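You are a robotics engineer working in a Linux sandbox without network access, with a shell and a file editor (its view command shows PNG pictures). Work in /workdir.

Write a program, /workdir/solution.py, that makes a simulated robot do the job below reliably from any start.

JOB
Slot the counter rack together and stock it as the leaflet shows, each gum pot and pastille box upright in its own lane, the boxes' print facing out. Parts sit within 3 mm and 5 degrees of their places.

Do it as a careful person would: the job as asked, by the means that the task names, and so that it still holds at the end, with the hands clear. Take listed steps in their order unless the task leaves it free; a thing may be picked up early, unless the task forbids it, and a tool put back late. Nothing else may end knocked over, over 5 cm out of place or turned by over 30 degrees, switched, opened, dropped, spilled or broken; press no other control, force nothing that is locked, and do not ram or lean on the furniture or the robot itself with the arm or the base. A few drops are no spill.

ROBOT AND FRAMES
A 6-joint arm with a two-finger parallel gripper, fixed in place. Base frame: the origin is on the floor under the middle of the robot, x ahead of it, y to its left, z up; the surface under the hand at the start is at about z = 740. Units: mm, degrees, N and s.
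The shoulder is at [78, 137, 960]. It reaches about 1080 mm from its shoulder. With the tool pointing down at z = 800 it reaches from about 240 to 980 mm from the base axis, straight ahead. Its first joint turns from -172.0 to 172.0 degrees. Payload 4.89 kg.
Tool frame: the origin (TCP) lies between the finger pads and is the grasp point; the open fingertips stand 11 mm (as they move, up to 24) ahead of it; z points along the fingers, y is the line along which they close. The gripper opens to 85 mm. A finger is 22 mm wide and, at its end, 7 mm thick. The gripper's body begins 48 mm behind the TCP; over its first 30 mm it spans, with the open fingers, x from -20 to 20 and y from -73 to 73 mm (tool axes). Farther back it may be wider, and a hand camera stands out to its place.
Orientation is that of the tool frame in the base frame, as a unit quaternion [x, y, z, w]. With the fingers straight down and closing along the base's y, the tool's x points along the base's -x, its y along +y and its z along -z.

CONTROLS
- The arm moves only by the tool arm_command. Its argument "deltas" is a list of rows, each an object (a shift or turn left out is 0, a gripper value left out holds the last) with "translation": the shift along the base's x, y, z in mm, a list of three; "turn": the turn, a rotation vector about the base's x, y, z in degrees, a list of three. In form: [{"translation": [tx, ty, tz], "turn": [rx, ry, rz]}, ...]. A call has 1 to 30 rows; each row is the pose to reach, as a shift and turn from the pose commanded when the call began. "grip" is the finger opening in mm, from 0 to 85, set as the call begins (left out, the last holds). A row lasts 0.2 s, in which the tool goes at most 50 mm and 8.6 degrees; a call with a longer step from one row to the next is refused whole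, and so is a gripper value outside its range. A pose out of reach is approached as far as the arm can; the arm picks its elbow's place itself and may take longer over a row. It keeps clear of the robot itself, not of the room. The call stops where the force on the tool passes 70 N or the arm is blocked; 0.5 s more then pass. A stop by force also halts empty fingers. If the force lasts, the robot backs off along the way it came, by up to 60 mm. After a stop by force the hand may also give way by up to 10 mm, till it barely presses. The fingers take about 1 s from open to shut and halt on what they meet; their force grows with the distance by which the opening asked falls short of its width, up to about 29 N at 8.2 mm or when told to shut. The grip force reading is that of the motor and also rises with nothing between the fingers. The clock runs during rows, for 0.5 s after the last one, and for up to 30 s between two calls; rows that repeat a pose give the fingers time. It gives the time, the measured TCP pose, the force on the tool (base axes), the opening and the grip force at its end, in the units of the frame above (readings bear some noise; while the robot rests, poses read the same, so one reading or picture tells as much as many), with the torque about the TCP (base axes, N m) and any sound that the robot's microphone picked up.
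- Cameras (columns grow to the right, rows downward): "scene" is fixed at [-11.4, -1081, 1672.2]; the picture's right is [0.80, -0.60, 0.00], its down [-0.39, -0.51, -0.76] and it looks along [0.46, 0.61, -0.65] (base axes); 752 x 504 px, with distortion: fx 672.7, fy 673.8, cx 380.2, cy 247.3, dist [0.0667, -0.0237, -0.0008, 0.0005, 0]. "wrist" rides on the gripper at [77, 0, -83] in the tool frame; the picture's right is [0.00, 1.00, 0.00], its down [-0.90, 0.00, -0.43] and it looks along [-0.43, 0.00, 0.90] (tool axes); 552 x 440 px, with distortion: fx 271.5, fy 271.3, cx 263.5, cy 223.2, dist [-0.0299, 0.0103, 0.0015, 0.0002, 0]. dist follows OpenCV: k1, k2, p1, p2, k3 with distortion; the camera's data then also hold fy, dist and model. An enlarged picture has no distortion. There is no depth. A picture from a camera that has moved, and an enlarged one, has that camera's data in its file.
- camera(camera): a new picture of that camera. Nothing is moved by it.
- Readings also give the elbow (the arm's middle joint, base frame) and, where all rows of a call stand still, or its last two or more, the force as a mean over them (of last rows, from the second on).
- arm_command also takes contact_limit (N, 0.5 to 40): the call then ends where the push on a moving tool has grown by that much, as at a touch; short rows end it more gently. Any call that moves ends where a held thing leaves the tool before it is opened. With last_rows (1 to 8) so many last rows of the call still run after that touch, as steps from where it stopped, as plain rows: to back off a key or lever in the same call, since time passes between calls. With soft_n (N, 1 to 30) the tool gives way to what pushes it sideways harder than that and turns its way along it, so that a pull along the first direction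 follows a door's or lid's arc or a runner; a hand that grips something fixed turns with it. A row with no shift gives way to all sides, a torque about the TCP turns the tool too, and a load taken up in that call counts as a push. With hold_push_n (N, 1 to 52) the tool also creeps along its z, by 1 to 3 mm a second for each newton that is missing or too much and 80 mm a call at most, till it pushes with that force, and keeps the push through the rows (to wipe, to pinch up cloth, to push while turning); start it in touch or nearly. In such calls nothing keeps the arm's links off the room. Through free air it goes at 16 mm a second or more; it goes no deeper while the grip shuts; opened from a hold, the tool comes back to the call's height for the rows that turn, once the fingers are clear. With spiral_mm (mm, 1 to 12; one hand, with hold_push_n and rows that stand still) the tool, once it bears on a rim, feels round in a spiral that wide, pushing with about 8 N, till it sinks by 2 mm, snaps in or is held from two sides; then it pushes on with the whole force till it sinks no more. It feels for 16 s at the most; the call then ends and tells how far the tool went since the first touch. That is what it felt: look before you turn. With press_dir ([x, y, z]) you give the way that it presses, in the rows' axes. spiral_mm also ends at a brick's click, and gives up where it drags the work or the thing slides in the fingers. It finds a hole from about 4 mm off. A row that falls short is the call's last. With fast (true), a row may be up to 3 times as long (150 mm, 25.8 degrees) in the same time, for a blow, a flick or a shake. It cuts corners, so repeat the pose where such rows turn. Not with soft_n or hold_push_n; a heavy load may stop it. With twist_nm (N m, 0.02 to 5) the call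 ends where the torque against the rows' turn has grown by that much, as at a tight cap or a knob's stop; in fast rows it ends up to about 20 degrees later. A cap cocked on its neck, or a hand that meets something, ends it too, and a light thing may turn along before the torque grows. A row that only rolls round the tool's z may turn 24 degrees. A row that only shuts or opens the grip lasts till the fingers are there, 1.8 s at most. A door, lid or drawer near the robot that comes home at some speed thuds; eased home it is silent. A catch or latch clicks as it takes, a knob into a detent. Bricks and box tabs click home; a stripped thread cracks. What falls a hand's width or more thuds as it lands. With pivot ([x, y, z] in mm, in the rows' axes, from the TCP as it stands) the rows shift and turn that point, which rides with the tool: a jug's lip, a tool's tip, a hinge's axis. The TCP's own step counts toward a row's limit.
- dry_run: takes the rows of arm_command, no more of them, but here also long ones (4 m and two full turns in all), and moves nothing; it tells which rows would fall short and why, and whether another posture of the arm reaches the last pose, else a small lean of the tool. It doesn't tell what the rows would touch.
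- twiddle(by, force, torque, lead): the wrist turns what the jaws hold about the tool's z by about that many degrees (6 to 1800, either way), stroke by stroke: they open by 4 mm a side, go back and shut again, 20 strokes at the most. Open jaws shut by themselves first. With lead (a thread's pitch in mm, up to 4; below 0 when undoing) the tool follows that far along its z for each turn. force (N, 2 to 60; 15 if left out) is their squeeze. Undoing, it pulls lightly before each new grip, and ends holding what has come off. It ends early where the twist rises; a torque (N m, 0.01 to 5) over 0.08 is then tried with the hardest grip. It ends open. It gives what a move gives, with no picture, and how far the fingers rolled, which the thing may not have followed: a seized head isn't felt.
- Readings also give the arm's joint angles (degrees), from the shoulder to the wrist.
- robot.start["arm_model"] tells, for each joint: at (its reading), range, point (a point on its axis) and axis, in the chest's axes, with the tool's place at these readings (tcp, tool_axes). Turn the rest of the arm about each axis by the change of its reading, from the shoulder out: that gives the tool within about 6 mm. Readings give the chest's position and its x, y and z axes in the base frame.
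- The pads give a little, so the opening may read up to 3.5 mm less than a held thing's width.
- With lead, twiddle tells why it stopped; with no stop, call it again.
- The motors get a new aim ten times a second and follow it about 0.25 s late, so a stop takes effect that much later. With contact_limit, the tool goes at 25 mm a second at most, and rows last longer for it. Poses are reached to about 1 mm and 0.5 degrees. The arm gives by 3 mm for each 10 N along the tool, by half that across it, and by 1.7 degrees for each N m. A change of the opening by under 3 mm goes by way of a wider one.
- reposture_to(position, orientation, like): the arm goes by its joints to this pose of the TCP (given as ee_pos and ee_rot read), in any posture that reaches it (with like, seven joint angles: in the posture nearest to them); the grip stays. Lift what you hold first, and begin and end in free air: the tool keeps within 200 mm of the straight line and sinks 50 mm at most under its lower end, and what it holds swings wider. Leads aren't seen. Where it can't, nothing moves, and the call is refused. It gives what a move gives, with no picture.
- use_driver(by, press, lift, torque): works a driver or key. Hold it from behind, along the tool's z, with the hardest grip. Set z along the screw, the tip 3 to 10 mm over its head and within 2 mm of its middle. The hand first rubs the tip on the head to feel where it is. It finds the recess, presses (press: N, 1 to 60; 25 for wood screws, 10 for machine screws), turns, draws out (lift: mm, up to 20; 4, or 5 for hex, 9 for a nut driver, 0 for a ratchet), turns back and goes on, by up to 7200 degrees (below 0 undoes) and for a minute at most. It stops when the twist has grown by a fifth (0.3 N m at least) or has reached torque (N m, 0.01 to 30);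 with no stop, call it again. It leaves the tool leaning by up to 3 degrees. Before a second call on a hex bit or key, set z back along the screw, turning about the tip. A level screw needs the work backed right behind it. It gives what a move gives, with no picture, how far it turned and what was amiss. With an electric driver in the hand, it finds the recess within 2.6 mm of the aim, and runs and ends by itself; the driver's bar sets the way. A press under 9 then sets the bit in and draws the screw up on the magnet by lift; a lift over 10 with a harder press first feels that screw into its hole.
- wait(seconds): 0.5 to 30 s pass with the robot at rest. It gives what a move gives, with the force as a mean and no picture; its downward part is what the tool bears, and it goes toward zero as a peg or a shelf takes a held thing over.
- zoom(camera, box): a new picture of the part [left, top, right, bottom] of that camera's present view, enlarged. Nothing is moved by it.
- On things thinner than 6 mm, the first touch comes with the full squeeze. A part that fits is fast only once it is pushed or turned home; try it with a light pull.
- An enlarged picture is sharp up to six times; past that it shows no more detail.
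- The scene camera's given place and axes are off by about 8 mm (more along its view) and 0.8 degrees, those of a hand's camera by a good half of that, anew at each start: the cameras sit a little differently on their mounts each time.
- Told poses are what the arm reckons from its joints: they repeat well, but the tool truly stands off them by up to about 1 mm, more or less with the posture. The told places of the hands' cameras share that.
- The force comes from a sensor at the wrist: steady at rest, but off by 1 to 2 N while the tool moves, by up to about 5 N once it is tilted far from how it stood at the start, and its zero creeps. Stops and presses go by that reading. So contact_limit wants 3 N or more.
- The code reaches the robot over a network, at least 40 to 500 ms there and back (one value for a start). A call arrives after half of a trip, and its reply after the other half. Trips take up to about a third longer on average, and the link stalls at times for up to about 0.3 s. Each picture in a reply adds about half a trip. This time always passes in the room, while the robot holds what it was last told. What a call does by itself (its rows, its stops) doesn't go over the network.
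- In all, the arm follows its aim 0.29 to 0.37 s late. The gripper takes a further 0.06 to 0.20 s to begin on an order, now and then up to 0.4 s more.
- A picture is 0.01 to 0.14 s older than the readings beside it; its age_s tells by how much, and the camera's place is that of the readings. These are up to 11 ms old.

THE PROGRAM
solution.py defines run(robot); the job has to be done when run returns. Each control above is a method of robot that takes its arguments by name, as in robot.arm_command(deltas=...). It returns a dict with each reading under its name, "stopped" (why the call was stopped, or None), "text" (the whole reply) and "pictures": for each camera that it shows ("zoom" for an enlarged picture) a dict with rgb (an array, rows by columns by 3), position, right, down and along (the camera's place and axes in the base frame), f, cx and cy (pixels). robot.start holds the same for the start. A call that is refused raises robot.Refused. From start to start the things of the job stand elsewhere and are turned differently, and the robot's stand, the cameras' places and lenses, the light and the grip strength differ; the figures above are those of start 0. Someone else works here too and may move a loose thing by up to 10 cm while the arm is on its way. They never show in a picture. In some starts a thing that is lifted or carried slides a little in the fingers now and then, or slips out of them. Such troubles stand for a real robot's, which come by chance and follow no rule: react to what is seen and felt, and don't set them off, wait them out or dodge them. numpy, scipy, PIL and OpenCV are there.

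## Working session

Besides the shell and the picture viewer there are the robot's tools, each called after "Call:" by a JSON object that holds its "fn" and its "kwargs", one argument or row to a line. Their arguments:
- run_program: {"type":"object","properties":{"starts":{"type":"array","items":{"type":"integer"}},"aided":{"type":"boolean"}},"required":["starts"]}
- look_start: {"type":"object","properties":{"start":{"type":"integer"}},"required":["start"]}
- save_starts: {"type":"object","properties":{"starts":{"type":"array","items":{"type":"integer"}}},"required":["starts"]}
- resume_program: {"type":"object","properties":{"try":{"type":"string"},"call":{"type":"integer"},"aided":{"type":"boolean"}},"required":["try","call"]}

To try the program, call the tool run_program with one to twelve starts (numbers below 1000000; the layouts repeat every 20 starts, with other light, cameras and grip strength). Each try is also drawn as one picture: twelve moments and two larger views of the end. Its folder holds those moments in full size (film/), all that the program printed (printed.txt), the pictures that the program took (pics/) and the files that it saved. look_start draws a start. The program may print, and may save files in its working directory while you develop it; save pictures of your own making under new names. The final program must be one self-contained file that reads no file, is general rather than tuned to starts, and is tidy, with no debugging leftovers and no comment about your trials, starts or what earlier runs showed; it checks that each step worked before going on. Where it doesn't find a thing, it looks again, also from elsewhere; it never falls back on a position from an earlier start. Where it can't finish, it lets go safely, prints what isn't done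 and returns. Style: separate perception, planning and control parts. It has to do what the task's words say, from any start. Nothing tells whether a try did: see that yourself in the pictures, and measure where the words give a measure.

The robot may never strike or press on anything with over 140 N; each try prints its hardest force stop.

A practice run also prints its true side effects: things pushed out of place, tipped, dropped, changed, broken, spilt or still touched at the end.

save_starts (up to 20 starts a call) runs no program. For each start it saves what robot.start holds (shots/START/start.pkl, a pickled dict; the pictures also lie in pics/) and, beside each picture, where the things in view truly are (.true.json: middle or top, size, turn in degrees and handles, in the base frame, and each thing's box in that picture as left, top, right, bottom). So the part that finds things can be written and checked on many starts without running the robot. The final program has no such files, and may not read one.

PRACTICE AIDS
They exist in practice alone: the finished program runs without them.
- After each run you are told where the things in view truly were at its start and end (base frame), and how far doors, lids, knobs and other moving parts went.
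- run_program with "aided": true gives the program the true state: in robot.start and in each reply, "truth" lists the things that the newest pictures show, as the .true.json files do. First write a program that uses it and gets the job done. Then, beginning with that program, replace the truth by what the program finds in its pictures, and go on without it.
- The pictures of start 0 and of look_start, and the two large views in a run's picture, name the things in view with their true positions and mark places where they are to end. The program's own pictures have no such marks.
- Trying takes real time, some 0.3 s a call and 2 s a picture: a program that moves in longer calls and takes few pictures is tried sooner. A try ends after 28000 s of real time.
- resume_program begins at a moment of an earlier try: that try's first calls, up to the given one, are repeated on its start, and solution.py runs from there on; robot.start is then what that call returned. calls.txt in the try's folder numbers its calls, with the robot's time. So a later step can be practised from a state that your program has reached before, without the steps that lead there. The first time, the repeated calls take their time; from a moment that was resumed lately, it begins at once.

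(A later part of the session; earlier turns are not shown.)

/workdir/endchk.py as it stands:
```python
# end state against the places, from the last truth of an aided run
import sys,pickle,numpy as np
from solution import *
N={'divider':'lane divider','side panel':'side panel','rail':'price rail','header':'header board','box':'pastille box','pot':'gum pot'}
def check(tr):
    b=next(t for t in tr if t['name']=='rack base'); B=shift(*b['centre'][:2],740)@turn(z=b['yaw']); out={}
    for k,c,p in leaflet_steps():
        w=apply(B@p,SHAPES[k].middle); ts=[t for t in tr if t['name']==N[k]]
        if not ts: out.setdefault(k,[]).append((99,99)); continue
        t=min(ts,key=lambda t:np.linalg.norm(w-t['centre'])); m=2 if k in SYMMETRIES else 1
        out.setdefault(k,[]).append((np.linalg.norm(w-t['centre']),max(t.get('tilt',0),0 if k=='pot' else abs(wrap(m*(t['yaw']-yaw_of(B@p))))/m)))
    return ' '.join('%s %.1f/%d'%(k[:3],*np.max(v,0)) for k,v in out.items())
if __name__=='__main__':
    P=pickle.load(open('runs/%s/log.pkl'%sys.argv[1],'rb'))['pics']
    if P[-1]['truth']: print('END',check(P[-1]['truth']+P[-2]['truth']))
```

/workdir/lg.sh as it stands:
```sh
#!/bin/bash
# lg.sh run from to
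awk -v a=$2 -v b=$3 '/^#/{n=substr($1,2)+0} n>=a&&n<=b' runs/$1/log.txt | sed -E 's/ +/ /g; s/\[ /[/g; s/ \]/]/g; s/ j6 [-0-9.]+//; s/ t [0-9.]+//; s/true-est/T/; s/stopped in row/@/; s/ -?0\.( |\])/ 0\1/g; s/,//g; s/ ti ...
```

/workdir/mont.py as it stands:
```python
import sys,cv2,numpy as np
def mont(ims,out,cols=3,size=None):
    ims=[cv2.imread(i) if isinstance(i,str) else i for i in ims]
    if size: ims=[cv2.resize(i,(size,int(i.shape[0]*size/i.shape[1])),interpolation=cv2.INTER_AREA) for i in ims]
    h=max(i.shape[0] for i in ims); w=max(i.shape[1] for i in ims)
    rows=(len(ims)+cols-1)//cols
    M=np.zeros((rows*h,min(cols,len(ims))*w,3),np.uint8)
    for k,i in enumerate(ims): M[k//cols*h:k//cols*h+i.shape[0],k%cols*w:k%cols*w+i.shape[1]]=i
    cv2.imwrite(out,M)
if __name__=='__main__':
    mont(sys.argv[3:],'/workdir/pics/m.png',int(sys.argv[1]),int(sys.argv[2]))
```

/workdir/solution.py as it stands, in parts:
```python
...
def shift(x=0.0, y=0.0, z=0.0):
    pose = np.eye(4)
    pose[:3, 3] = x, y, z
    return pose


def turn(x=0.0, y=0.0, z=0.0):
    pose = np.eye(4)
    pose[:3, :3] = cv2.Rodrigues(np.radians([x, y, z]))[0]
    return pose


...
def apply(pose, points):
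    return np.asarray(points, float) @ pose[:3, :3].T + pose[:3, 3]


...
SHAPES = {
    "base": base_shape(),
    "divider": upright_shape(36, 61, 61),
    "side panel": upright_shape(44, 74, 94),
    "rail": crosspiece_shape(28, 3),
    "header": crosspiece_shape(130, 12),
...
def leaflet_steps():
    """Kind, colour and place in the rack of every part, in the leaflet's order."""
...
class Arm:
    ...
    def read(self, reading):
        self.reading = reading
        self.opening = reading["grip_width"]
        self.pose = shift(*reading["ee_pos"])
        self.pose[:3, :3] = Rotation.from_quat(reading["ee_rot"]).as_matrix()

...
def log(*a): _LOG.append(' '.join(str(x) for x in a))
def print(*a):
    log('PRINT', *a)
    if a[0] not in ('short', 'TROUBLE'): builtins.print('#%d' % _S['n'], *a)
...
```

View /workdir/runs/034_start132/film.png

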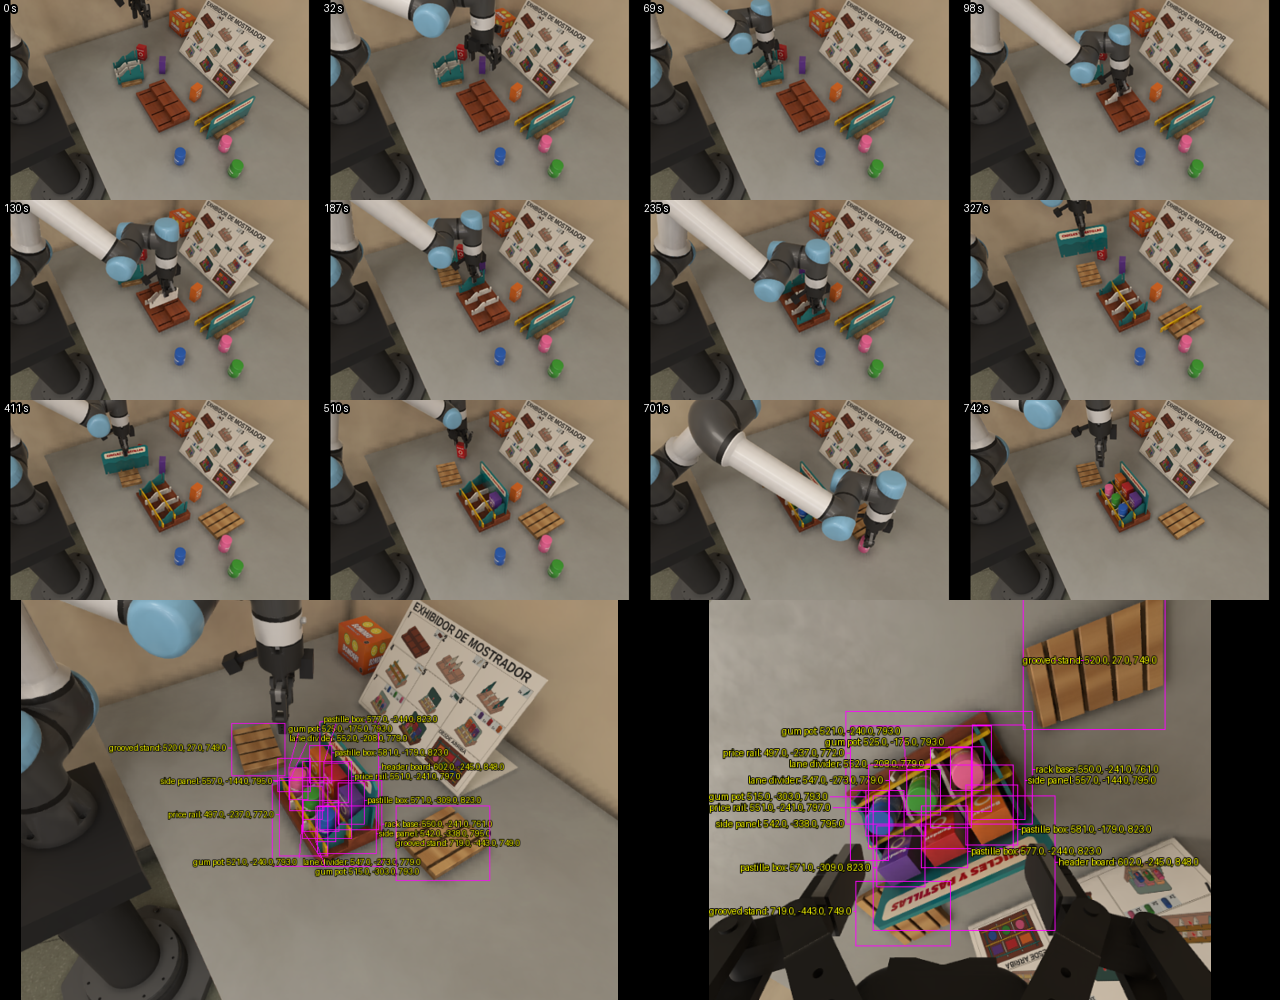

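```bash
cd /workdir && sed -n 60,400p src/d_plan.py
```

```text
        return [pinch((0, 0, 61), 0, pitch, width) for pitch in (0, 10, 20, 25, 30, 35, 40, 50)]
    if kind == "box":
        return [pinch((0, -2, 69), yaw, pitch, width) for yaw in (90, -90) for pitch in (0, 10, -10, 20, -20, 30, 40)]
    point = {"divider": (7, 0, 50.5), "side panel": (10, 0, 48), "rail": (0, 0, 21.5), "header": (0, 0, 98)}[kind]
    return [pinch(point, yaw, pitch, width) for yaw in (0, 180) for pitch in (0, 10, 20, 30)]


def end_grasps():
    """Slanting grasps at the end of a rail, for where the header board leaves no room above it."""
    return [pinch((side * (inset - 112), 0, 15), yaw, pitch, 5.0, True)
            for inset, pitch in ((1, 30), (3, 35), (5, 40), (7, 45)) for side, yaw in ((1, 0), (-1, 180))]


def free_grasps(kind, pose):
    """Grasps from whichever side is up, for a part that lies any way."""
    grasps, up = [], pose[2, :3]
    for number, (x, z, axis, width) in enumerate(HOLDS[kind]):
        closing, point, edgewise = np.eye(3)[axis], np.array([x, 0.0, z]), axis == 2 and kind not in STOCK
        if edgewise or (kind, axis) == ("pot", 1):
            closing = unit(np.cross(up, (1, 0, 0) if edgewise else (1e-3, 0, 1)))
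        if abs(closing @ up) > 0.75 or (edgewise and abs(closing[2]) < 0.6):
            continue
        down = unit((closing @ up) * closing - up)
        if edgewise:
            point, width = point + down * width / 2 * abs(up[2]), np.abs(closing) @ (0, 5, width)
        for side, pitch in product((1, -1), (0, 20, -20, 38, -38, 45, -45, 52, -52)):
            tool = shift(*point)
            tool[:3, :3] = np.c_[np.cross(side * closing, down), side * closing, down] @ turn(y=pitch)[:3, :3]
            if edgewise:
                # From edge to edge of a flat plate, only the lowest corners of the fingertips reach beside it.
                tool = tool @ shift(11 * np.sign(pitch), 0, -fingertip(width))
                grasps += [Grasp(shift(*depth * down) @ tool, width, number / 2 + 12 / depth, edgewise=True)
                           for depth in (2.1, 7)]
            else:
                grasps.append(Grasp(tool @ shift(z=8 - fingertip(width)), width, 1 + number / 2))
    return grasps


def raised(tool, height):
    """The tool's pose at some height above a grasp, in the plane of the pads."""
    way = (0, 0, 1) - tool[2, 1] * tool[:3, 1]
    return shift(*height * way / way[2]) @ tool


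class Zone:
    """The part of the room that is known to be free: over the things as they first stood, and up to the robot."""

    def __init__(self, points, shoulder):
        self.table = cv2.convexHull(np.float32(points[:, :2]))
        self.air = cv2.convexHull(np.float32(np.r_[points, [shoulder]][:, :2]))

    def excess(self, point, hull=None):
        """How far a point lies outside."""
        return -cv2.pointPolygonTest(self.air if hull is None else hull, tuple(point[:2]), True)

    def confined(self, pose, margin):
        """The pose shifted toward the middle till it lies no more than a margin outside."""
        while self.excess(pose[:3, 3]) > margin:
            pose = shift(*10 * unit(self.air.mean((0, 1)) - pose[:2, 3])) @ pose
        return pose


class Obstacles:
    """Distances from the hand and the wrist to the things on the table."""

    def __init__(self, things, kinematics, zone):
        points = np.concatenate([[[0, 0, 0]]] + [t.surface for t in things])
        self.points = points[np.unique(np.int32(points / 3), axis=0, return_index=True)[1]]
        self.kinematics, self.zone = kinematics, zone

    def distances(self, points):
        """The level distance from each point to the nearest obstacle."""
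        return cKDTree(self.points[:, :2]).query(points[:, :2])[0]

    def clearance(self, tool, opening):
        """The least gap while the hand comes down to a pose."""
        blocks = np.array(finger_blocks(opening) + HOUSING_BLOCKS, float)
        middles, halves = blocks.mean(2), np.ptp(blocks, axis=2) / 2
        gaps = [30.0, (apply(tool, middles)[:, 2] - halves @ np.abs(tool[2, :3])).min() - TABLE_Z + 1]
        points = apply(inverse(tool), self.points)
        way = np.arange(0, 130, 8)[:, None] * (inverse(tool) @ raised(tool, 1))[:3, 3]
        for middle, half in zip(middles, halves):
            near = points[np.all(np.abs(points - middle - way[-1] / 2) < half + np.abs(way[-1]) / 2 + 7, axis=1)]
            if len(near):
                gaps.append((np.abs(near - middle - way[:, None]) - half).max(2).min())
            if min(gaps) < 0:
                return min(gaps)
        joints = self.kinematics.wrist_joints(tool)
        for centre in np.r_[joints, (joints[1:] + joints[:-1]) / 2]:
            gaps += [np.linalg.norm(self.points - centre, axis=1).min() - 70, centre[2] - 70 - TABLE_Z]
        return min(gaps)

    def cost(self, tool, opening):
        """How awkward it is to bring the hand down to a pose; infinite where it cannot be done."""
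        kinematics, lean = self.kinematics, 180 - tilt_of(tool)
        if lean > 56 or self.zone.excess(apply(tool, (0, 0, -250))) > max(self.zone.excess(tool[:3, 3]), 0) + 45:
            return np.inf
        if not (kinematics.reaches(tool) and kinematics.reaches(raised(tool, 45))):
            return np.inf
        gap = self.clearance(tool, opening)
        if gap < 0.5:
            return np.inf
        return max(0.0, 6 - gap) ** 2 / 5 + abs(kinematics.solve(tool)[1]) / 150 + (lean / 30) ** 2 + 8 * abs(tool[2, 1])


@dataclass
class Move:
    """One grasp that takes a thing to a place in a holder or, with no holder, on the table.

    The thing's poses at the source and at the place are each turned by one of its symmetries to suit the arm.
    """
    thing: Thing
    grasp: Grasp
    source: np.ndarray
    holder: Thing
    place: np.ndarray

    @property
    def target(self):
        return self.holder.pose @ self.place if self.holder else self.place

    @property
    def in_rack(self):
        return bool(self.holder) and self.holder.kind == "base"

    @property
    def slots_in(self):
        return bool(self.holder) and self.thing.kind not in STOCK

    @property
    def rise(self):
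        """A height above the target at which the thing is clear of all rims, even if it has slid in the fingers."""
        return {"header": 80, "pot": 70}.get(self.thing.kind, 58) if self.in_rack else 32

    @property
    def ledge(self):
        """A pose close to the target at which a plate misses its slot and rests on level ground."""
        if not self.in_rack:
            return shift(z=STAND_HEIGHT - GROOVE_FLOOR) @ self.target @ shift(0, 6.5)
        return self.target @ (shift(20, 10, HIGH_TIER - SLOT_FLOOR) if self.thing.kind in UPRIGHTS else shift(9, 0, 13))


@dataclass
class Push:
    """A level stroke of the shut fingers that slides a fallen thing along the table."""
    thing: Thing
    tool: np.ndarray
    way: np.ndarray


class Planner:
    """Works out the moves for one part, with the other things as they stand now.

    Misses are poses of the tool at which a grasp has failed.
    """

    def __init__(self, thing, others, kinematics, zone, misses=()):
        self.thing, self.others, self.kinematics, self.zone, self.misses = thing, others, kinematics, zone, misses
        self.base = next(t for t in others if t.kind == "base")
        self.stands = [t for t in others if t.kind.endswith("stand")]
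        self.obstacles = Obstacles(others, kinematics, zone)

    def moves(self, place):
        """Moves that bring the part to its place in the rack, then those that prepare for that, best first."""
        thing, kind = self.thing, self.thing.kind
        standing = tilt_of(thing.pose) < 15
        if standing and tilt_of(thing.pose) > 0.1 and not thing.holder and kind not in STOCK:
            yield from self.transfers(top_grasps(kind), self.grooves(self.stands))
        if standing:
            yield from self.transfers(top_grasps(kind), [(self.base, self.base.pose @ place)])
        if kind == "rail" and standing and thing.holder in self.stands:
            yield from self.transfers(end_grasps(), self.grooves([thing.holder]))
        else:
            yield from self.stock_turns() if kind in STOCK else self.plate_turns()
        if standing:
            yield from chain(self.clearances(), () if thing.holder else self.pushes())
        elif free_grasps(kind, thing.pose):
            yield from chain(self.pushes(), self.clearances())

    def stock_turns(self):
        """Moves to an empty place: upright, or else lying with its top toward the robot, or else away from it."""
        kind, tilt = self.thing.kind, tilt_of(self.thing.pose)
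        grasps = free_grasps(kind, self.thing.pose) + (top_grasps(kind) if tilt < 45 else [])
        for lengthwise, (pitch, yaws) in product((False, True), ((0, [0]), (-90, [0, 30, -30]), (90, [30, -30]))):
            rests = [turn(z=yaw) @ turn(y=pitch) @ turn(z=roll) for yaw in yaws for roll in ([0, 90] if kind == "box" else [0])]
            yield from self.transfers([g for g in grasps if (g.width > 60) == lengthwise], self.table_places(rests))

    def plate_turns(self):
        """Moves that stand a fallen plate upright, or first on its end, or else lay it where there is room."""
        def stances(pitches):
            yield from (place for pitch in pitches for place in self.grooves(self.stands, pitch))
            if kind in UPRIGHTS or not pitches[0]:
                yield from self.table_places([turn(z=yaw) @ turn(y=pitches[0]) for yaw in (135, -135, 45, -45)])

        kind = self.thing.kind
        grasps, upright = free_grasps(kind, self.thing.pose), list(stances([0]))
        yield from self.transfers(grasps, upright)
        for move in self.transfers(grasps, stances([90, -90])):
            if any(self.transfers(free_grasps(kind, move.target), upright, move.target)):
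                yield move
        rests = [turn(z=yaw) @ turn(x=roll) for yaw in (0, 180) for roll in (90, -90)]
        yield from self.transfers(grasps, self.table_places(rests))

    def pushes(self):
        """Strokes that slide a hemmed-in part toward the open, those that gain the most room first."""
        thing, obstacles, options = self.thing, self.obstacles, []
        points = apply(thing.pose, thing.shape.skin)
        footprint, around = cKDTree(points[:, :2]), cKDTree(obstacles.points[:, :2])

        def clashes(way):
            gaps, nearest = footprint.query((obstacles.points - way)[:, :2], distance_upper_bound=1.5)
            return np.sum(obstacles.points[gaps < np.inf, 2] > points[nearest[gaps < np.inf], 2] + 6)

        def room(way):
            return np.minimum(around.query((points[::8] + way)[:, :2])[0], 50).mean()

        alleys = [yaw_of(t.pose) + angle for t in (self.base, *self.stands) for angle in range(0, 360, 90)]
        for heading in [*alleys, *range(0, 360, 15)]:
            frame = shift(*thing.centre[:2]) @ turn(z=heading)
            for length in range(20, 261, 20):
                way = length * frame[:3, 0]
                if clashes(way) > clashes(0) + 8 or self.zone.excess(thing.centre + way, self.zone.table) > 50:
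                    break
                options.append((room(way) - room(0) - length / 25, frame, length))
        itself = Obstacles([thing], self.kinematics, self.zone)
        options = sorted((option for option in options if option[0] > 2), key=lambda option: -option[0])
        for (_, frame, length), yaw, level in product(options, (90, -90, 0, 180), (-4, 1.5)):
            ahead = apply(inverse(frame), points)
            ahead = ahead[np.abs(ahead[:, 1]) < 11]
            rear = ahead[ahead[:, 0] < ahead[:, 0].min() + 8].min(0)
            tool = frame @ shift(rear[0] - 20, 0, rear[2] + level + fingertip(0)) @ turn(z=yaw) @ DOWN
            if itself.clearance(tool, 0) > 1 and all(
                    obstacles.cost(shift(*step * frame[:3, 0]) @ tool, 0) < np.inf for step in range(0, length + 21, 20)):
                yield Push(thing, tool, (length + 12) * frame[:3, 0])

    def clearances(self):
        """Moves that take a standing neighbour out of the way."""
        thing = self.thing
        near = Obstacles([thing], self.kinematics, self.zone)
        gaps = {t: near.distances(t.surface).min() for t in self.others
                if t.kind in HOLDS and t.holder is not self.base and tilt_of(t.pose) < 15}
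        for other in sorted((t for t in gaps if gaps[t] < 50), key=lambda t: gaps[t] - t.shape.high[2] / 4):
            planner = Planner(other, [thing] + [t for t in self.others if t is not other], self.kinematics, self.zone)
            grooves = [] if other.kind in STOCK else planner.grooves(self.stands)
            places = chain(grooves, planner.table_places([turn(z=yaw) for yaw in (0, 90)]))
            yield from (move for move in planner.transfers(top_grasps(other.kind) + free_grasps(other.kind, other.pose), places)
                        if near.distances(apply(move.target, other.shape.points)).min() > gaps[other] + 25)

    def transfers(self, grasps, targets, source=None):
        """For each (holder, pose) target that one grasp can serve, the best such move."""
        thing = self.thing
        source = thing.pose if source is None else source
        turns = [turn(z=angle) for angle in SYMMETRIES.get(thing.kind, (0,))]

        def best_turn(pose, grasp):
            # A rail held by its end stays low, so it cannot be swung round.
            poses = [pose @ t for t in turns if not grasp.at_end or (pose @ t)[:3, 0] @ source[:3, 0] > 0]
            cost, pose = min(((self.obstacles.cost(p @ grasp.tool, grasp.opening), p) for p in poses),
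                             key=lambda option: option[0])
            if cost < np.inf:
                itself = Obstacles([Thing(thing.kind, thing.colour, pose)], self.kinematics, self.zone)
                cost += 0 if itself.clearance(pose @ grasp.tool, grasp.opening + 4) > 0 else np.inf
                cost += 3 * sum(all(np.less(gap_between(pose @ grasp.tool, miss), 6)) for miss in self.misses)
            return cost, pose

        takes = [(grasp, *best_turn(source, grasp)) for grasp in grasps]
        takes = sorted(((grasp.cost + cost, grasp, pose) for grasp, cost, pose in takes), key=lambda take: take[0])
        for holder, target in targets:
            best, least = None, np.inf
            for take, grasp, pose in takes:
                if take >= least:
                    break
                put, turned = best_turn(target, grasp)
                if take + put < least:
                    best = Move(thing, grasp, pose, holder, inverse(holder.pose) @ turned if holder else turned)
                    least = take + put
            if best:
                yield best

    def grooves(self, stands, pitch=0):
        """Places in the stands where the plate can stand, upright or pitched onto an end, roomiest first."""
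        plate, places = self.thing, []
        rest = resting(plate.shape, turn(y=pitch))
        yaws = (0,) if plate.kind in SYMMETRIES else (0, 180)
        for stand in stands:
            around = Obstacles([t for t in self.others if t is not stand], self.kinematics, self.zone)
            for y, x, yaw in product(groove_offsets(stand), (0, -20, 20), yaws):
                pose = stand.pose @ shift(x, y, GROOVE_FLOOR) @ turn(z=yaw) @ rest
                room = around.distances(apply(pose, plate.shape.points)).min()
                if room > 8 and (pitch or any(around.clearance(pose @ g.tool, g.opening) > 2
                                              for g in top_grasps(plate.kind) if not g.cost)):
                    places.append((abs(x) - min(room, 50), stand, pose))
        return [place[1:] for place in sorted(places, key=lambda p: p[0])]

    def table_places(self, rests):
        """Empty places on the table that a leaning hand can get at, best first. The rests face away from the robot."""
        thing, kinematics = self.thing, self.kinematics
        spots = np.mgrid[-500:501:30, -700:701:30, 0:1].reshape(3, -1).T + self.base.pose[:3, 3]
        radius = np.ptp(thing.shape.vertices, axis=0).max() / 2
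        room = self.obstacles.distances(spots) - radius
        order = np.argsort(np.linalg.norm(spots - thing.centre, axis=1) - 5 * np.minimum(room, 70))
        frames = (shift(*spot[:2], TABLE_Z) @ turn(z=kinematics.bearing(spot)) for spot in spots[order[room[order] > 15]]
                  if self.zone.excess(spot, self.zone.table) < 10 and self.zone.excess(spot) < 10 - radius)
        usable = (frame for frame in frames
                  if all(self.obstacles.cost(frame @ shift(z=35) @ turn(y=-lean) @ DOWN, 60) < np.inf for lean in (0, 45)))
        return ((None, frame @ resting(thing.shape, rest)) for frame in islice(usable, 16) for rest in rests)
```

```bash
cd /workdir && cat > enddet2.py <<'E'
import sys,pickle,numpy as np,os
from solution import *
from endchk import N
E=[]
for r in sorted(os.listdir('runs')):
    if not r.startswith(tuple(sys.argv[1:])): continue
    try: P=pickle.load(open('runs/%s/log.pkl'%r,'rb'))['pics']
    except Exception as e: continue
    if not P[-1]['truth'] or 'built' not in open('runs/%s/printed.txt'%r).read(): continue
    tr=P[-1]['truth']+P[-2]['truth']
    b=next((t for t in tr if t['name']=='rack base'),None)
    B=shift(*b['centre'][:2],740)@turn(z=b['yaw']); e=[]
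    for k,c,p in leaflet_steps():
        w=apply(B@p,SHAPES[k].middle); ts=[t for t in tr if t['name']==N[k]]
        t=min(ts,key=lambda t:np.linalg.norm(w-t['centre']))
        e.append((np.array(t['centre'])-w)@B[:3,:3])
    E.append(e)
E=np.array(E)
for (k,c,p),m,s in zip(leaflet_steps(),E.mean(0),E.std(0)): print(k,c,m.round(2),s.round(2))
print({t['name']:t['size'] for t in tr})
E
python3 enddet2.py 030 033 034; cat dv.py; cat show.py
```

```text
#0 divider white [ 0.03 -0.46 -0.1 ] [0.61 0.52 0.49]
#0 divider white [ 0.   -0.33  0.  ] [0.57 0.4  0.5 ]
#0 side panel teal [ 0.26 -0.08  0.  ] [0.27 0.59 0.  ]
#0 side panel teal [-0.11 -0.43  0.  ] [0.44 0.67 0.  ]
#0 rail yellow [ 0.12 -2.04  0.  ] [0.42 0.29 0.  ]
#0 rail yellow [ 0.15 -0.44  0.  ] [0.51 0.54 0.  ]
#0 header teal [-0.11 -0.42  0.  ] [0.85 0.57 0.  ]
#0 box purple [ 0.36 -0.56  0.  ] [0.64 0.83 0.  ]
#0 box red [ 0.15 -0.09  0.  ] [0.96 0.53 0.  ]
#0 box orange [ 0.17 -0.41  0.  ] [0.72 0.83 0.  ]
#0 pot blue [-0.24 -1.01 -0.25] [0.92 0.89 0.  ]
#0 pot green [ 0.3  -1.   -0.25] [0.92 0.75 0.  ]
#0 pot pink [ 0.36 -1.25 -0.25] [0.55 0.7  0.  ]
#0 {'rack base': [236.0, 148.0, 43.0], 'side panel': [130.0, 5.0, 94.0], 'lane divider': [130.0, 5.0, 61.0], 'price rail': [224.0, 5.0, 28.0], 'header board': [224.0, 5.0, 130.0], 'gum pot': [40.0, 40.0, 70.0], 'pastille box': [46.0, 32.0, 80.0], 'grooved stand': [158.0, 100.0, 18.0]}
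import glob,pickle,json,time,os
for f in sorted(glob.glob('/workdir/src/[a-y]_*.py')): exec(compile(open(f).read(),f,'exec'))
from mont import mont
np.set_printoptions(suppress=True,precision=2,linewidth=200)
def mk():
    T={'base':Thing('base','brown'),'ps':Thing('panel stand','wood'),'rs':Thing('rail stand','wood')}
    for k,c,y in(('divider','white',-19),('divider','white',19),('side panel','teal',-57),('side panel','teal',57)): Thing(k,c).hand_to(T['ps'],shift(0,y,8))
    for k,c,y in(('rail','yellow',38),('rail','yellow',0),('header','teal',-38)): Thing(k,c).hand_to(T['rs'],shift(0,y,8))
    for c in('pink','green','blue'): T[c]=Thing('pot',c)
    for c in('orange','red','purple'): T[c]=Thing('box',c)
    return T
def truths(tr):
    g=lambda n:[t for t in tr if t['name']==n]; P=lambda ts:shift(*np.mean([t['centre'][:2] for t in ts],0),740)@turn(z=ts[0]['yaw'])
    D={'base':P(g('rack base')),'ps':P(g('side panel')),'rs':P(g('price rail')[1:])}
    for c,t in zip(('pink','green','blue'),g('gum pot')): D[c]=P([t])
    for c,t in zip(('orange','red','purple'),g('pastille box')): D[c]=P([t])
    return D
def overlay(view,items,im=None,k=1):
    if im is None: im=cv2.resize(np.uint8(np.clip(view.rgb[...,::-1]*.55,0,1)**.75*255),None,fx=k,fy=k,interpolation=cv2.INTER_CUBIC)
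    for th,pose,*o in items:
        e=Edges(view,th.members(),pose,o[0] if o else [])
        for u in (view.project(apply(pose,e.points))+.5)*k: cv2.circle(im,(int(u[0]),int(u[1])),0 if k==1 else 1,(255,0,255),-1)
    return im
class Run:
    def __init__(s,name):
        s.dir=glob.glob('/workdir/runs/'+name)[-1]; L=pickle.load(open(s.dir+'/log.pkl','rb')); s.fits=L['fits']
        files=sorted(glob.glob(s.dir+'/pics/*_zoom.png'),key=lambda f:int(os.path.basename(f).split('_')[0]))
        ps=[p for p in L['pics'] if p['n']]
        for p,f in zip(ps,files): p['file']=f
        s.pics={p['n']:p for p in ps}
    def view(s,n):
        p=s.pics[n]; v=View(dict(p['picture'],rgb=cv2.imread(p['file'])[...,::-1]),p['white'],p['correction'],p['hand']); v.n=n; v.tool=p['tool']; v.truth=p['truth']; return v
    def raw(s,n): return cv2.imread(s.pics[n]['file'])
    def case(s,k):
        f=s.fits[k]
        def mkT(x):
            t=Thing(*x[:3])
            for kind,c,l in x[3]: Thing(kind,c).hand_to(t,l)
            return t
        return s.view(f['n']),mkT(f['thing']),f,[mkT(o) for o in f['others']]
    def show(s,k,pose=None):
        v,t,f,o=s.case(k); return overlay(v,[(t,f['result'] if pose is None else pose,o)])
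# show.py cols size run:pN run:fK ...
from dv import *
import sys
ims=[];R={}
for a in sys.argv[3:]:
    if ':' in a: name,a=a.split(':')
    r=R.setdefault(name,Run(name)); ims.append(r.raw(int(a[1:])) if a[0]=='p' else r.show(int(a[1:])))
mont(ims,'/workdir/pics/m.png',int(sys.argv[1]),int(sys.argv[2]))
```

```bash
cd /workdir && cat src/c_see.py
```

```text
# ================================================================ perception

HUES = {"red": (0, 10), "brown": (13.5, 7.5), "orange": (21, 8), "pure orange": (22.6, 5.4), "wood": (31, 6.5),
        "yellow": (44, 9.7), "green": (116, 25), "teal": (178, 26), "glossy teal": (135, 62), "blue": (222, 15),
        "purple": (268, 22), "pink": (335, 15)}
# The narrower colours by which things are told from their neighbours in a search.
DISTINCT = {"orange": "pure orange"}


def likeness(rgb, colour):
    """How well white-balanced pixels (the table is 1, 1, 1) match a colour, from 0 to 1."""
    hue, saturation, value = cv2.split(cv2.cvtColor(np.float32(rgb), cv2.COLOR_RGB2HSV))
    if colour == "white":
        return np.clip((0.32 - saturation) / 0.12, 0, 1) * np.clip((value - 0.6) / 0.5, 0, 1)
    middle, width = HUES[colour]
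    palest = 0.15 if colour == "wood" else 0.25
    return (np.exp(-np.square(np.square(wrap(hue - middle) / width))) * np.clip((saturation - palest) / 0.15, 0, 1)
            * np.clip((value - 0.12) / 0.1, 0, 1))


def camera_pose(picture):
    pose = shift(*picture["position"])
    pose[:3, :3] = Rotation.from_matrix(np.c_[picture["right"], picture["down"], picture["along"]]).as_matrix()
    return pose


def table_colour(picture):
    pixels = picture["rgb"].reshape(-1, 3).astype(np.float32)
    pixels = pixels[(pixels.max(1) > 70) & (pixels.max(1) < 250)]
    saturation = 1 - pixels.min(1) / pixels.max(1)
    return np.median(pixels[saturation < max(0.25, np.percentile(saturation, 40))], axis=0)


class View:
    """A white-balanced picture without distortion, and the camera that took it."""

    def __init__(self, picture, white, correction, hand=()):
        self.f, self.middle = picture["f"], np.array([picture["cx"], picture["cy"]])
        rgb = np.ascontiguousarray(picture["rgb"])
        if "dist" in picture:
            lens = np.array([[self.f, 0, picture["cx"]], [0, self.f, picture["cy"]], [0, 0, 1]])
            rgb = cv2.undistort(rgb, lens, np.array(picture["dist"], float))
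        self.rgb = np.float32(rgb / white)
        self.size = np.array(rgb.shape[1::-1])
        self.told = camera_pose(picture)
        self.pose = self.told @ correction
        self.hand = np.reshape(hand, (-1, 3, 3))
        self.masks = {}

    @property
    def eye(self):
        return self.pose[:3, 3]

    def mask(self, colour):
        if colour not in self.masks:
            self.masks[colour] = likeness(cv2.GaussianBlur(self.rgb, (0, 0), 0.8), colour)
        return self.masks[colour]

    def project(self, points):
        local = apply(inverse(self.pose), points)
        return local[..., :2] / np.maximum(local[..., 2:], 1.0) * self.f + self.middle

    def colours(self, points):
        columns, rows = np.int32(self.project(points) + 0.5).T
        return self.rgb[rows, columns]

    def on_level(self, pixel, z):
        ray = self.pose[:3, :3] @ np.r_[(pixel - self.middle) / self.f, 1]
        return self.eye + ray * (z - self.eye[2]) / min(ray[2], -1e-3)

    def scale(self, point):
        """Pixels per mm at a point."""
        return self.f / max(apply(inverse(self.pose), point)[2], 30.0)

    def frames(self, points):
        """Which points lie in the picture."""
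        pixels = self.project(points)
        return np.all((pixels > 4) & (pixels < self.size - 5), axis=1)

    def shows(self, points, triangles=()):
        """Which points lie in the picture and are hidden neither by the triangles nor by the hand."""
        shown = self.frames(points)
        corners = np.concatenate([np.reshape(triangles, (-1, 3, 3)), self.hand]) - self.eye
        corners = corners[np.abs(np.linalg.det(corners)) > 1.0]
        if len(corners) and shown.any():
            weights = np.linalg.inv(corners.transpose(0, 2, 1)) @ (points[shown] - self.eye).T
            shown[shown] = ~((weights.min(1) >= 0) & (weights.sum(1) > 1.006)).any(0)
        return shown

    def paint(self, canvas, triangles, value, corner=(0, 0)):
        for triangle in np.int32(np.clip(self.project(triangles) - corner, -4000, 4000) * 8):
            cv2.fillConvexPoly(canvas, triangle, value, shift=3)
        return canvas

    def depths(self, triangles):
        """For each pixel, roughly how far ahead the nearest of the triangles lies."""
        points = scatter(triangles, 200000)[0]
        points = points[self.frames(points)]
        depths = np.full(self.size[::-1], 1e4, np.float32)
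        np.minimum.at(depths, tuple(np.int32(self.project(points) + 0.5).T[::-1]), (points - self.eye) @ self.pose[:3, 2])
        return np.where(self.paint(self.blank(), triangles, 1), cv2.morphologyEx(depths, cv2.MORPH_OPEN, np.ones((11, 11))), 1e4)

    def blank(self):
        return np.zeros(self.size[::-1], np.uint8)


def triangles_of(things):
    return np.concatenate([np.empty((0, 3, 3))] + [apply(t.pose, t.shape.triangles) for t in things])


class Edges:
    """The edges of a thing that a view should show, and the search for them across their direction."""

    STEP = 0.5

    def __init__(self, view, members, pose, others):
        self.view = view
        hiding = np.concatenate([triangles_of(others)] + [apply(pose @ at, t.shape.triangles) for t, at in members])
        eye, up = apply(inverse(pose), view.eye), pose[2, :3]
        rows, colours, expected = [], [], []
        for thing, at in members:
            shape = thing.shape
            points = apply(at, shape.points)
            tangents, first, second = (v @ at[:3, :3].T for v in (shape.tangents, shape.first, shape.second))
            sight = unit(eye - points)
            facing = np.array([(first * sight).sum(1), (second * sight).sum(1)])
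            crease = facing.min(0) > 0
            swap = np.where(crease, second @ up > first @ up, facing[1] > facing[0])[:, None]
            face, beyond = np.where(swap, second, first), np.where(swap, first, second)
            usable = ((face * sight).sum(1) > 0.1) & (~crease | ((face - beyond) @ up > 0.4))
            expected += list(np.where((thing.colour == "white") & (face @ up < 0.5), 0.2, 1.0)[usable])
            outward = beyond - (face * beyond).sum(1, keepdims=True) * face
            rows.append(np.stack([points, tangents, unit(outward)], 1)[usable])
            colours += [thing.colour] * usable.sum()
        rows = np.concatenate(rows)
        shown = view.shows(apply(pose, rows[:, 0]), hiding)
        self.points, self.tangents, self.outward = rows[shown].transpose(1, 0, 2)
        self.colours, self.expected = np.array(colours)[shown], np.array(expected)[shown]
        rounding = 0.6 if members[0][0].kind in ("box", "pot") else 0.35
        self.grain = max(1.0, rounding * view.scale(apply(pose, members[0][0].shape.middle)))

    def scan(self, pose, frame, reach):
        """Edge strength by offset in pixels, and how each offset changes as the thing moves in a frame."""
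        view, points = self.view, apply(pose, self.points)
        pixels = view.project(points)
        along = unit(view.project(apply(pose, self.points + 0.1 * self.tangents)) - pixels)
        across = along[:, ::-1] * [1, -1]
        across *= np.sign(((view.project(apply(pose, self.points + 0.1 * self.outward)) - pixels) * across)
                          .sum(1, keepdims=True))
        offsets = np.arange(-int(reach) - 4, int(reach) + 4.1, self.STEP)
        spots = np.float32(pixels[:, None] + offsets[:, None] * across[:, None])
        lines = np.mean([cv2.remap(view.rgb, spots + np.float32(k * along[:, None]), None, cv2.INTER_LINEAR,
                                   borderMode=cv2.BORDER_REPLICATE) for k in (-1.5, -0.5, 0.5, 1.5)], axis=0)
        smooth = gaussian_filter1d(lines, 1.6, axis=1)
        change = gaussian_filter1d(lines, 1.6, axis=1, order=1) / self.STEP
        alike = np.zeros(lines.shape[:2])
        for colour in set(self.colours):
            alike[self.colours == colour] = likeness(smooth[self.colours == colour], colour)
        darker = change.sum(2) < 0
        gate = np.minimum(2 * np.roll(alike, 4, 1), 1) * np.where(darker, 1, np.clip(2 - 2.5 * np.roll(alike, -4, 1), 0, 1))
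        gate[:, :4] = gate[:, -4:] = 0

        local = apply(inverse(view.pose), points)
        pull = np.c_[across, -(across * local[:, :2]).sum(1) / local[:, 2]] * (view.f / local[:, 2:])
        pull = pull @ view.pose[:3, :3].T @ frame[:3, :3]
        slopes = np.c_[pull, np.radians(np.cross(apply(inverse(frame), points), pull))]
        return offsets, np.linalg.norm(change, axis=2), gate, slopes

    def support(self, pose, frame, moves, cell):
        """How much edge each of many small moves would lay the points on; the moves lie a cell apart."""
        slopes = self.scan(pose, frame, 1)[3]
        wanted = np.float32(moves) @ np.float32(slopes.T)
        offsets, contrast, gate, _ = self.scan(pose, frame, min(np.abs(wanted).max() + 2, 80))
        blur = max((np.abs(slopes) * cell).max() * 0.6, 0.3) / self.STEP
        strength = gaussian_filter1d(np.tanh(contrast / 0.08) * gate, blur, axis=1)
        strength[:, [0, -1]] = 0
        index = np.clip(wanted / self.STEP + len(offsets) / 2, 0, len(offsets) - 1).astype(np.int16)
        return strength[np.arange(len(slopes)), index].sum(1)

    def nearest(self, pose, frame, reach):
        """For each edge point the offset of the likeliest edge, whether there is one, and the slopes."""
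        offsets, contrast, gate, slopes = self.scan(pose, frame, reach)
        before, after = np.roll(contrast, 1, 1), np.roll(contrast, -1, 1)
        merit = ((contrast >= before) & (contrast > after) & (contrast * gate > 0.012) & (np.abs(offsets) <= reach)) \
            * np.sqrt(contrast) * gate * np.exp(-np.square(offsets / reach))
        at = np.arange(len(merit)), merit.argmax(1)
        bend = np.minimum(before[at] - 2 * contrast[at] + after[at], -1e-6)
        exact = offsets[at[1]] + self.STEP * np.clip((before[at] - after[at]) / bend / 2, -1, 1)
        return exact, (merit[at] > 0) * np.tanh(contrast[at] / 0.04), slopes


@dataclass
class Fit:
    pose: np.ndarray
    edges: float = 0.0
    cover: float = 0.0

    @property
    def score(self):
        return self.edges * self.cover

    @property
    def good(self):
        return self.edges > 0.45 and self.cover > 0.35


def fit(views, thing, pose, spread, others=(), frame=None):
    """Fits a thing's edges to some views. The spread is the doubt in shift and turn, in the frame's axes."""
    members, spread = thing.members(), np.array(spread, float)
    frame = pose if frame is None else frame

    def moved(six):
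        return frame @ nudge(six) @ inverse(frame) @ pose, frame @ shift(*six[:3])

    move = np.zeros(6)
    for share in (2.0, 0.6):
        outlines = [e for e in (Edges(view, members, moved(move)[0], others) for view in views) if len(e.points) >= 12]
        if not outlines:
            return Fit(pose)
        leverage = np.abs(np.concatenate([e.scan(*moved(move), 1)[3] for e in outlines])).max(0) * spread * share
        counts = np.clip(np.ceil(leverage / 1.2), 1, 10) * (np.argsort(np.argsort(-leverage)) < 3)
        cell = spread * share / np.maximum(counts, 1) * (counts > 0)
        moves = np.stack(np.meshgrid(*[np.arange(-n, n + 1) for n in counts]), -1).reshape(-1, 6) * cell
        support = sum(e.support(*moved(move), moves, cell) for e in outlines)
        move += moves[np.argmax(support * (1 - 0.004 * np.square(moves / spread / share).sum(1)))]
    for reach in (4, 3, 2.5, 2, 2, 2):
        stiffness, pull, matched = np.diag(spread ** -2), -move / spread ** 2, []
        for edges in outlines:
            offsets, found, slopes = edges.nearest(*moved(move), reach * edges.grain)
            weights = found / (1 + np.square(3 * offsets / reach / edges.grain)) / (0.7 * edges.grain) ** 2
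            stiffness += slopes.T * weights @ slopes
            pull += slopes.T @ (weights * offsets)
            matched.append((found > 0) & (np.abs(offsets) < 1.3 * edges.grain))
        move += np.linalg.solve(stiffness, pull)
    matched, expected = np.concatenate(matched), np.concatenate([e.expected for e in outlines])
    pose = moved(move)[0]
    right, shown = np.sum([colour_cover(view, members, pose, others) for view in views], axis=0)
    return Fit(pose, matched.sum() / np.maximum(matched, expected).sum(), right / shown)


def refit(views, thing, narrow, wide, others, frame=None, margin=0.08):
    """Fits a thing close to where it was, unless a wider search explains the views clearly better."""
    close = fit(views, thing, thing.pose, narrow, others, frame)
    if close.edges > 1 - 2 * margin:
        return close
    far = fit(views, thing, thing.pose, wide, others, frame)
    return far if far.edges > close.edges + margin else close


def seat_of(views, part, others):
    """The pose of a part that was put in the rack, or None where it is not there. A plate can only stand too high."""
    if part.kind in STOCK:
        found = fit(views, part, part.pose, (2.5, 2.5, 0.05, 0.05, 0.05, 3), others)
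        return found.pose if found.edges > 0.4 and found.cover > 0.4 else None
    found = refit(views, part, (0.3, 0.3, 0.1, 0.05, 0.05, 0.1), (0.05, 0.7, 3, 0.05, 1, 0.1), others)
    if found.edges < 0.3 or found.cover < 0.12:
        return None
    return found.pose if (found.pose - part.pose)[2, 3] > 2.2 else part.pose


def colour_cover(view, members, pose, others):
    """The visible surface that has the right colour, and all the visible surface."""
    placed = [apply(pose @ at, thing.shape.triangles) for thing, at in members]
    hiding = np.concatenate([triangles_of(others)] + placed)
    random, right, shown = np.random.default_rng(0), 0.0, 1e-6
    for (thing, _), triangles in zip(members, placed):
        normals = np.cross(triangles[:, 1] - triangles[:, 0], triangles[:, 2] - triangles[:, 0])
        areas = np.abs((normals * unit(triangles[:, 0] - view.eye)).sum(1))
        chosen = triangles[random.choice(len(areas), 400, p=areas / areas.sum())]
        points = (chosen * random.dirichlet([1, 1, 1], 400)[:, :, None]).sum(1)
        columns, rows = np.int32(view.project(points[view.shows(points, hiding)]) + 0.5).T
        weight = areas.sum() * (0.1 if thing.colour == "white" else 1)
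        right += weight * np.minimum(2 * view.mask(thing.colour)[rows, columns], 1).sum()
        shown += weight * np.clip((view.rgb[rows, columns].max(1) - 0.12) / 0.1, 0.2, 1).sum()
    return right, shown


def outline_matches(view, thing, rests):
    """Poses, best first, at which a thing's outline matches patches of its colours."""
    members = thing.members()
    corners = np.concatenate([apply(at, t.shape.vertices) for t, at in members])
    radius = np.linalg.norm(np.ptp(corners, axis=0)) / 2
    level = apply(rests[0], corners)[:, 2].mean()
    unseen = view.paint(view.blank(), view.hand, 1) > 0
    colours = sorted({t.colour for t, _ in members} - {"white"}) or ["white"]
    keys = [c for c in colours if c != "wood"] or colours
    alike = {c: view.mask(DISTINCT.get(c, c)) for c in colours}

    def around(seed):
        half = int(min(1.5 * radius * view.scale(seed), 450)) + 4
        shrink = max(1, half // 45)
        half -= half % shrink
        pixel = np.int32(view.project(seed))

        def small(image):
            return cv2.resize(np.float32(image), None, fx=1 / shrink, fy=1 / shrink, interpolation=cv2.INTER_AREA)

        window = np.float32([[1, 0, 2 * half - pixel[0]], [0, 1, 2 * half - pixel[1]]])
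        masks = [small(cv2.warpAffine(np.where(unseen, 0.3, alike[c]), window, (4 * half, 4 * half), borderValue=0.3))
                 for c in colours]
        for rest in rests:
            pose = shift(*(seed - apply(rest, corners).mean(0))[:2]) @ rest
            canvas = np.zeros((2 * half, 2 * half), np.uint8)
            order = [members[0]] + sorted(members[1:], key=lambda m: -np.linalg.norm((pose @ m[1])[:3, 3] - view.eye))
            for part, at in order:
                number = colours.index(part.colour) + 1 if part.colour in colours else 0
                view.paint(canvas, apply(pose @ at, part.shape.triangles), number, pixel - half)
            scores = 0
            for number, mask in enumerate(masks, 1):
                inside = small(canvas == number)
                band = cv2.dilate(inside, np.ones((9, 9))) - inside
                template = inside / (inside.sum() + 1) - band / (band.sum() + 1)
                scores = scores + cv2.matchTemplate(mask, template, cv2.TM_CCORR) / len(masks)
            _, score, _, spot = cv2.minMaxLoc(scores)
            found = view.on_level(view.project(seed) + np.array(spot) * shrink - half, level)
            yield score, shift(*(found - seed)) @ pose

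    patches = np.uint8((np.max([alike[c] for c in keys], axis=0) > 0.5) & ~unseen)
    bridge = 2 * int(0.2 * radius * view.scale(view.on_level(view.size / 2, level))) + 1
    count, labels = cv2.connectedComponents(cv2.dilate(cv2.medianBlur(patches, 3), np.ones((bridge, bridge))))
    seeds = []
    for label in range(1, count):
        pixels = np.argwhere((labels == label) & (patches > 0))[:, ::-1]
        seed = view.on_level(pixels.mean(0), level)
        share = len(pixels) / (radius * view.scale(seed)) ** 2
        if share > 0.04 and np.hypot(*seed[:2]) < 1400:
            seeds.append((share, seed))

    matches = []
    for _, seed in sorted(seeds, key=lambda s: -s[0])[:5]:
        score, pose = max(around(seed), key=lambda m: m[0])
        if score > 0.2:
            matches += around(np.r_[apply(pose, corners).mean(0)[:2], level])
    return sorted(matches, key=lambda m: -m[0])


def standing_poses(kind):
    turns = {"pot": [0], "box": range(0, 180, 12)}.get(kind, range(0, 360, 10))
    return [shift(z=TABLE_Z) @ turn(z=yaw) for yaw in turns]


def search(view, thing, rests, others=(), doubt=1.0):
    """Finds a thing anywhere in a view, resting on the table in one of the given ways."""
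    matches = outline_matches(view, thing, rests)
    tried, best, best_score = [], Fit(thing.pose), 0.0
    for score, pose in matches:
        if score < max(0.55 if thing.kind == "box" else 0.35, 0.7 * matches[0][0]) or len(tried) == 4:
            break
        if any(np.all(np.less(gap_between(pose, other), (25, 15))) for other in tried):
            continue
        tried.append(pose)
        frame = shift(*apply(pose, thing.shape.middle)) @ turn(z=yaw_of(pose))
        found = fit([view], thing, pose, (3, 3, 0.5 * doubt, 0.1 * doubt, 0.1 * doubt, 4), others, frame)
        if found.score * score > best_score:
            best, best_score = found, found.score * score
    return best


def mount_correction(sightings):
    """Where the hand camera sits off its told place, from (view, seen pose) pairs of the rack's base.

    Gives the correction, the pose of the base and the largest disagreement in standard deviations.
    """
    marks = np.array([(x, y, z) for x in (-100, 0, 100)
                      for y, z in ((-65, LOW_TIER), (-15, LOW_TIER), (5, HIGH_TIER), (65, HIGH_TIER))])
    pixels = [view.project(apply(pose, marks)) for view, pose in sightings]
    jitter = np.array([0.25, 0.25, 0.25, 0.05, 0.05, 0.05])
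    guess = levelled(sightings[0][1])

    def residuals(x):
        base = guess @ nudge(x[6:12])
        result = [x[:3] / 5, x[3:6] / 0.5, [base[2, 3] - TABLE_Z], x[9:11] / 0.1, x[12:]]
        for (view, _), seen, error in zip(sightings, pixels, x[12:].reshape(-1, 6)):
            local = apply(inverse(view.told @ nudge(x[:6]) @ nudge(error * jitter)) @ base, marks)
            result.append((local[:, :2] / local[:, 2:] * view.f + view.middle - seen).ravel() / 0.2)
        return np.concatenate(result)

    x = least_squares(residuals, np.zeros(12 + 6 * len(sightings))).x
    return nudge(x[:6]), levelled(guess @ nudge(x[6:12])), np.abs(x[12:]).max()


def scene_correction(view, sightings):
    """Where the scene camera sits off its told place, from (seen, true) pairs of points."""
    seen, true = np.array(sightings).transpose(1, 0, 2)

    def residuals(x):
        local = apply(inverse(view.told @ nudge(x)), true)
        misses = local[:, :2] / local[:, 2:] * view.f + view.middle - view.project(seen)
        return np.r_[x[:3] / 20, x[3:] / 1.5, misses.ravel() / 0.5]

    rough = least_squares(residuals, np.zeros(6), loss="soft_l1").x
    return nudge(least_squares(residuals, rough, loss="cauchy", f_scale=2).x)
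```

```bash
cd /workdir && cat dc.py; cat t11.py; grep -n "" runs/034_start131/log.txt | sed -n 1,3p; ./lg.sh 034_start131 74 86 160
```

```text
from dv import *
import sys
def mkT(x):
    t=Thing(*x[:3]); return t
def dropcases(prefixes):
    for d in sorted(sum([glob.glob('runs/'+p+'*') for p in prefixes],[])):
        if not os.path.exists(d+'/cases.pkl'): continue
        R=Run(d[5:])
        for c in pickle.load(open(d+'/cases.pkl','rb')): yield R,c
if __name__=='__main__':
    ims=[]
    for i,(R,c) in enumerate(dropcases(sys.argv[1:])):
        print(i,c['thing'][:2],c['true']['centre'],c['true']['tilt'],end=' | '); ims.append(R.raw(c['ns'][3]))
    print(c['true'])
    mont(ims,'/workdir/pics/m.png',6,230)
from dc import *
from multiprocessing import Pool
C=list(dropcases(['020','021']))
def one(i):
    R,c=C[i]
    t=mkT(c['thing']); o=[mkT(x) for x in c['others']]; vs=[R.view(n) for n in c['ns'][2:]]
    t.pose=shift(*(np.r_[c['true']['centre'][:2],760]+(8,-8,0)-t.shape.middle)); t0=time.process_time()
    f=tumbled_fit(vs[:3],vs[3],t,o); p=f.pose
    return f.pose,' '.join(map(str,[i,t.kind,'%.0fs'%(time.process_time()-t0),(apply(p,t.shape.middle)-c['true']['centre']).round(1).tolist(),c['true']['tilt'],round(tilt_of(p)),'e%.2f c%.2f'%(f.edges,f.cover),'' if plausible(f,t,o) else 'IMPLAUSIBLE']))
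if __name__=='__main__':
    I=[int(a) for a in sys.argv[1:]] or [i for i in range(len(C)) if i!=3]
    with Pool(2) as p: out=p.map(one,I,1)
    print('\n'.join(o[1] for o in out))
    if not sys.argv[1:]: pickle.dump(dict(zip(I,[o[0] for o in out])),open('t11.pkl','wb'))
1:    search0 brown base [ 696. -204.  746.] e0.99 c0.98 
2:    search1 wood panel stand [615.  -2. 744.] e0.78 c0.83 
3:    search2 wood rail stand [ 810. -431.  747.] e0.97 c0.88 
#74 arm 22 [640.1 -65.2 949.9] F [0.3 -1.3 0.6] w 0.0 18.2 @ 7: the held thing left the tool
PRINT TROUBLE put the teal side panel slipped out of the fingers
>> find teal side panel
#75 arm 9 {'grip': 85.0} [650.4 -75.9 1079.3] F [-0.3 -0.5 0.7] w 84.8 0.0 
#76 zoom wrist [0 0 552 440]
#77 zoom scene [0 0 752 504]
#78 arm 12 {'grip': 85.0} [655.9 5.9 979.6] F [-0.2 -0.8 0.2] w 84.8 0.1 
#79 zoom wrist [168 108 367 296]
#80 arm 13 {'grip': 85.0} [607.4 -26.6 980.5] F [0.5 -0.9 0.5] w 84.8 0.0 
#81 zoom wrist [172 111 365 294]
#82 arm 13 {'grip': 85.0} [631.7 -79.9 980.6] F [0.0 -0.7 -0.4] w 84.8 0.0 
#83 zoom wrist [179 118 362 290]
#84 zoom scene [239 109 369 239]
 = tumbled_fit (array([630.46 -69.75 748.52]) 0 'e0.72 c0.51')
 = MOVE teal side panel tilt 0>0 base lean 0>0 w5 [630. -70. 796.] [786. -213. 748.]
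>> take teal side panel
#85 arm 7 {'grip': 17.5} [639.5 -65.6 932.7] F [-0.5 -0.7 0.2] w 17.6 0.1 
#86 zoom wrist [0 0 552 440]
 fit63 refit brown base [-0.49 -0.41 0.28 -0.04 0.15 -0.02] e0.93 c1.00 T [-0.2 -0.5 -0.5] yaw 0.4
 fit64 refit wood panel stand [-0.63 -0.4 0 -0.01 -0.03 -0.01] e0.79 c0.91 T [0.1 0.7 -0.3] yaw -0.3
 fit65 refit wood panel stand [-0.64 -0.4 0.01 -0.01 -0.03 -0.02] e0.79 c0.91 T [0.1 0.7 -0.3] yaw -0.3
 fit66 follow teal side panel [-1.52 -0.7 0 -0. 0 -0.01] e0.90 c0.90 T [1.3 -0.1 -0.5] yaw -0.5
 fit67 follow purple box [0.38 -0.56 0 -0. 0 0.57] e0.97 c0.85 T [0.1 1.4 0] yaw 0.4
 = refresh False
```

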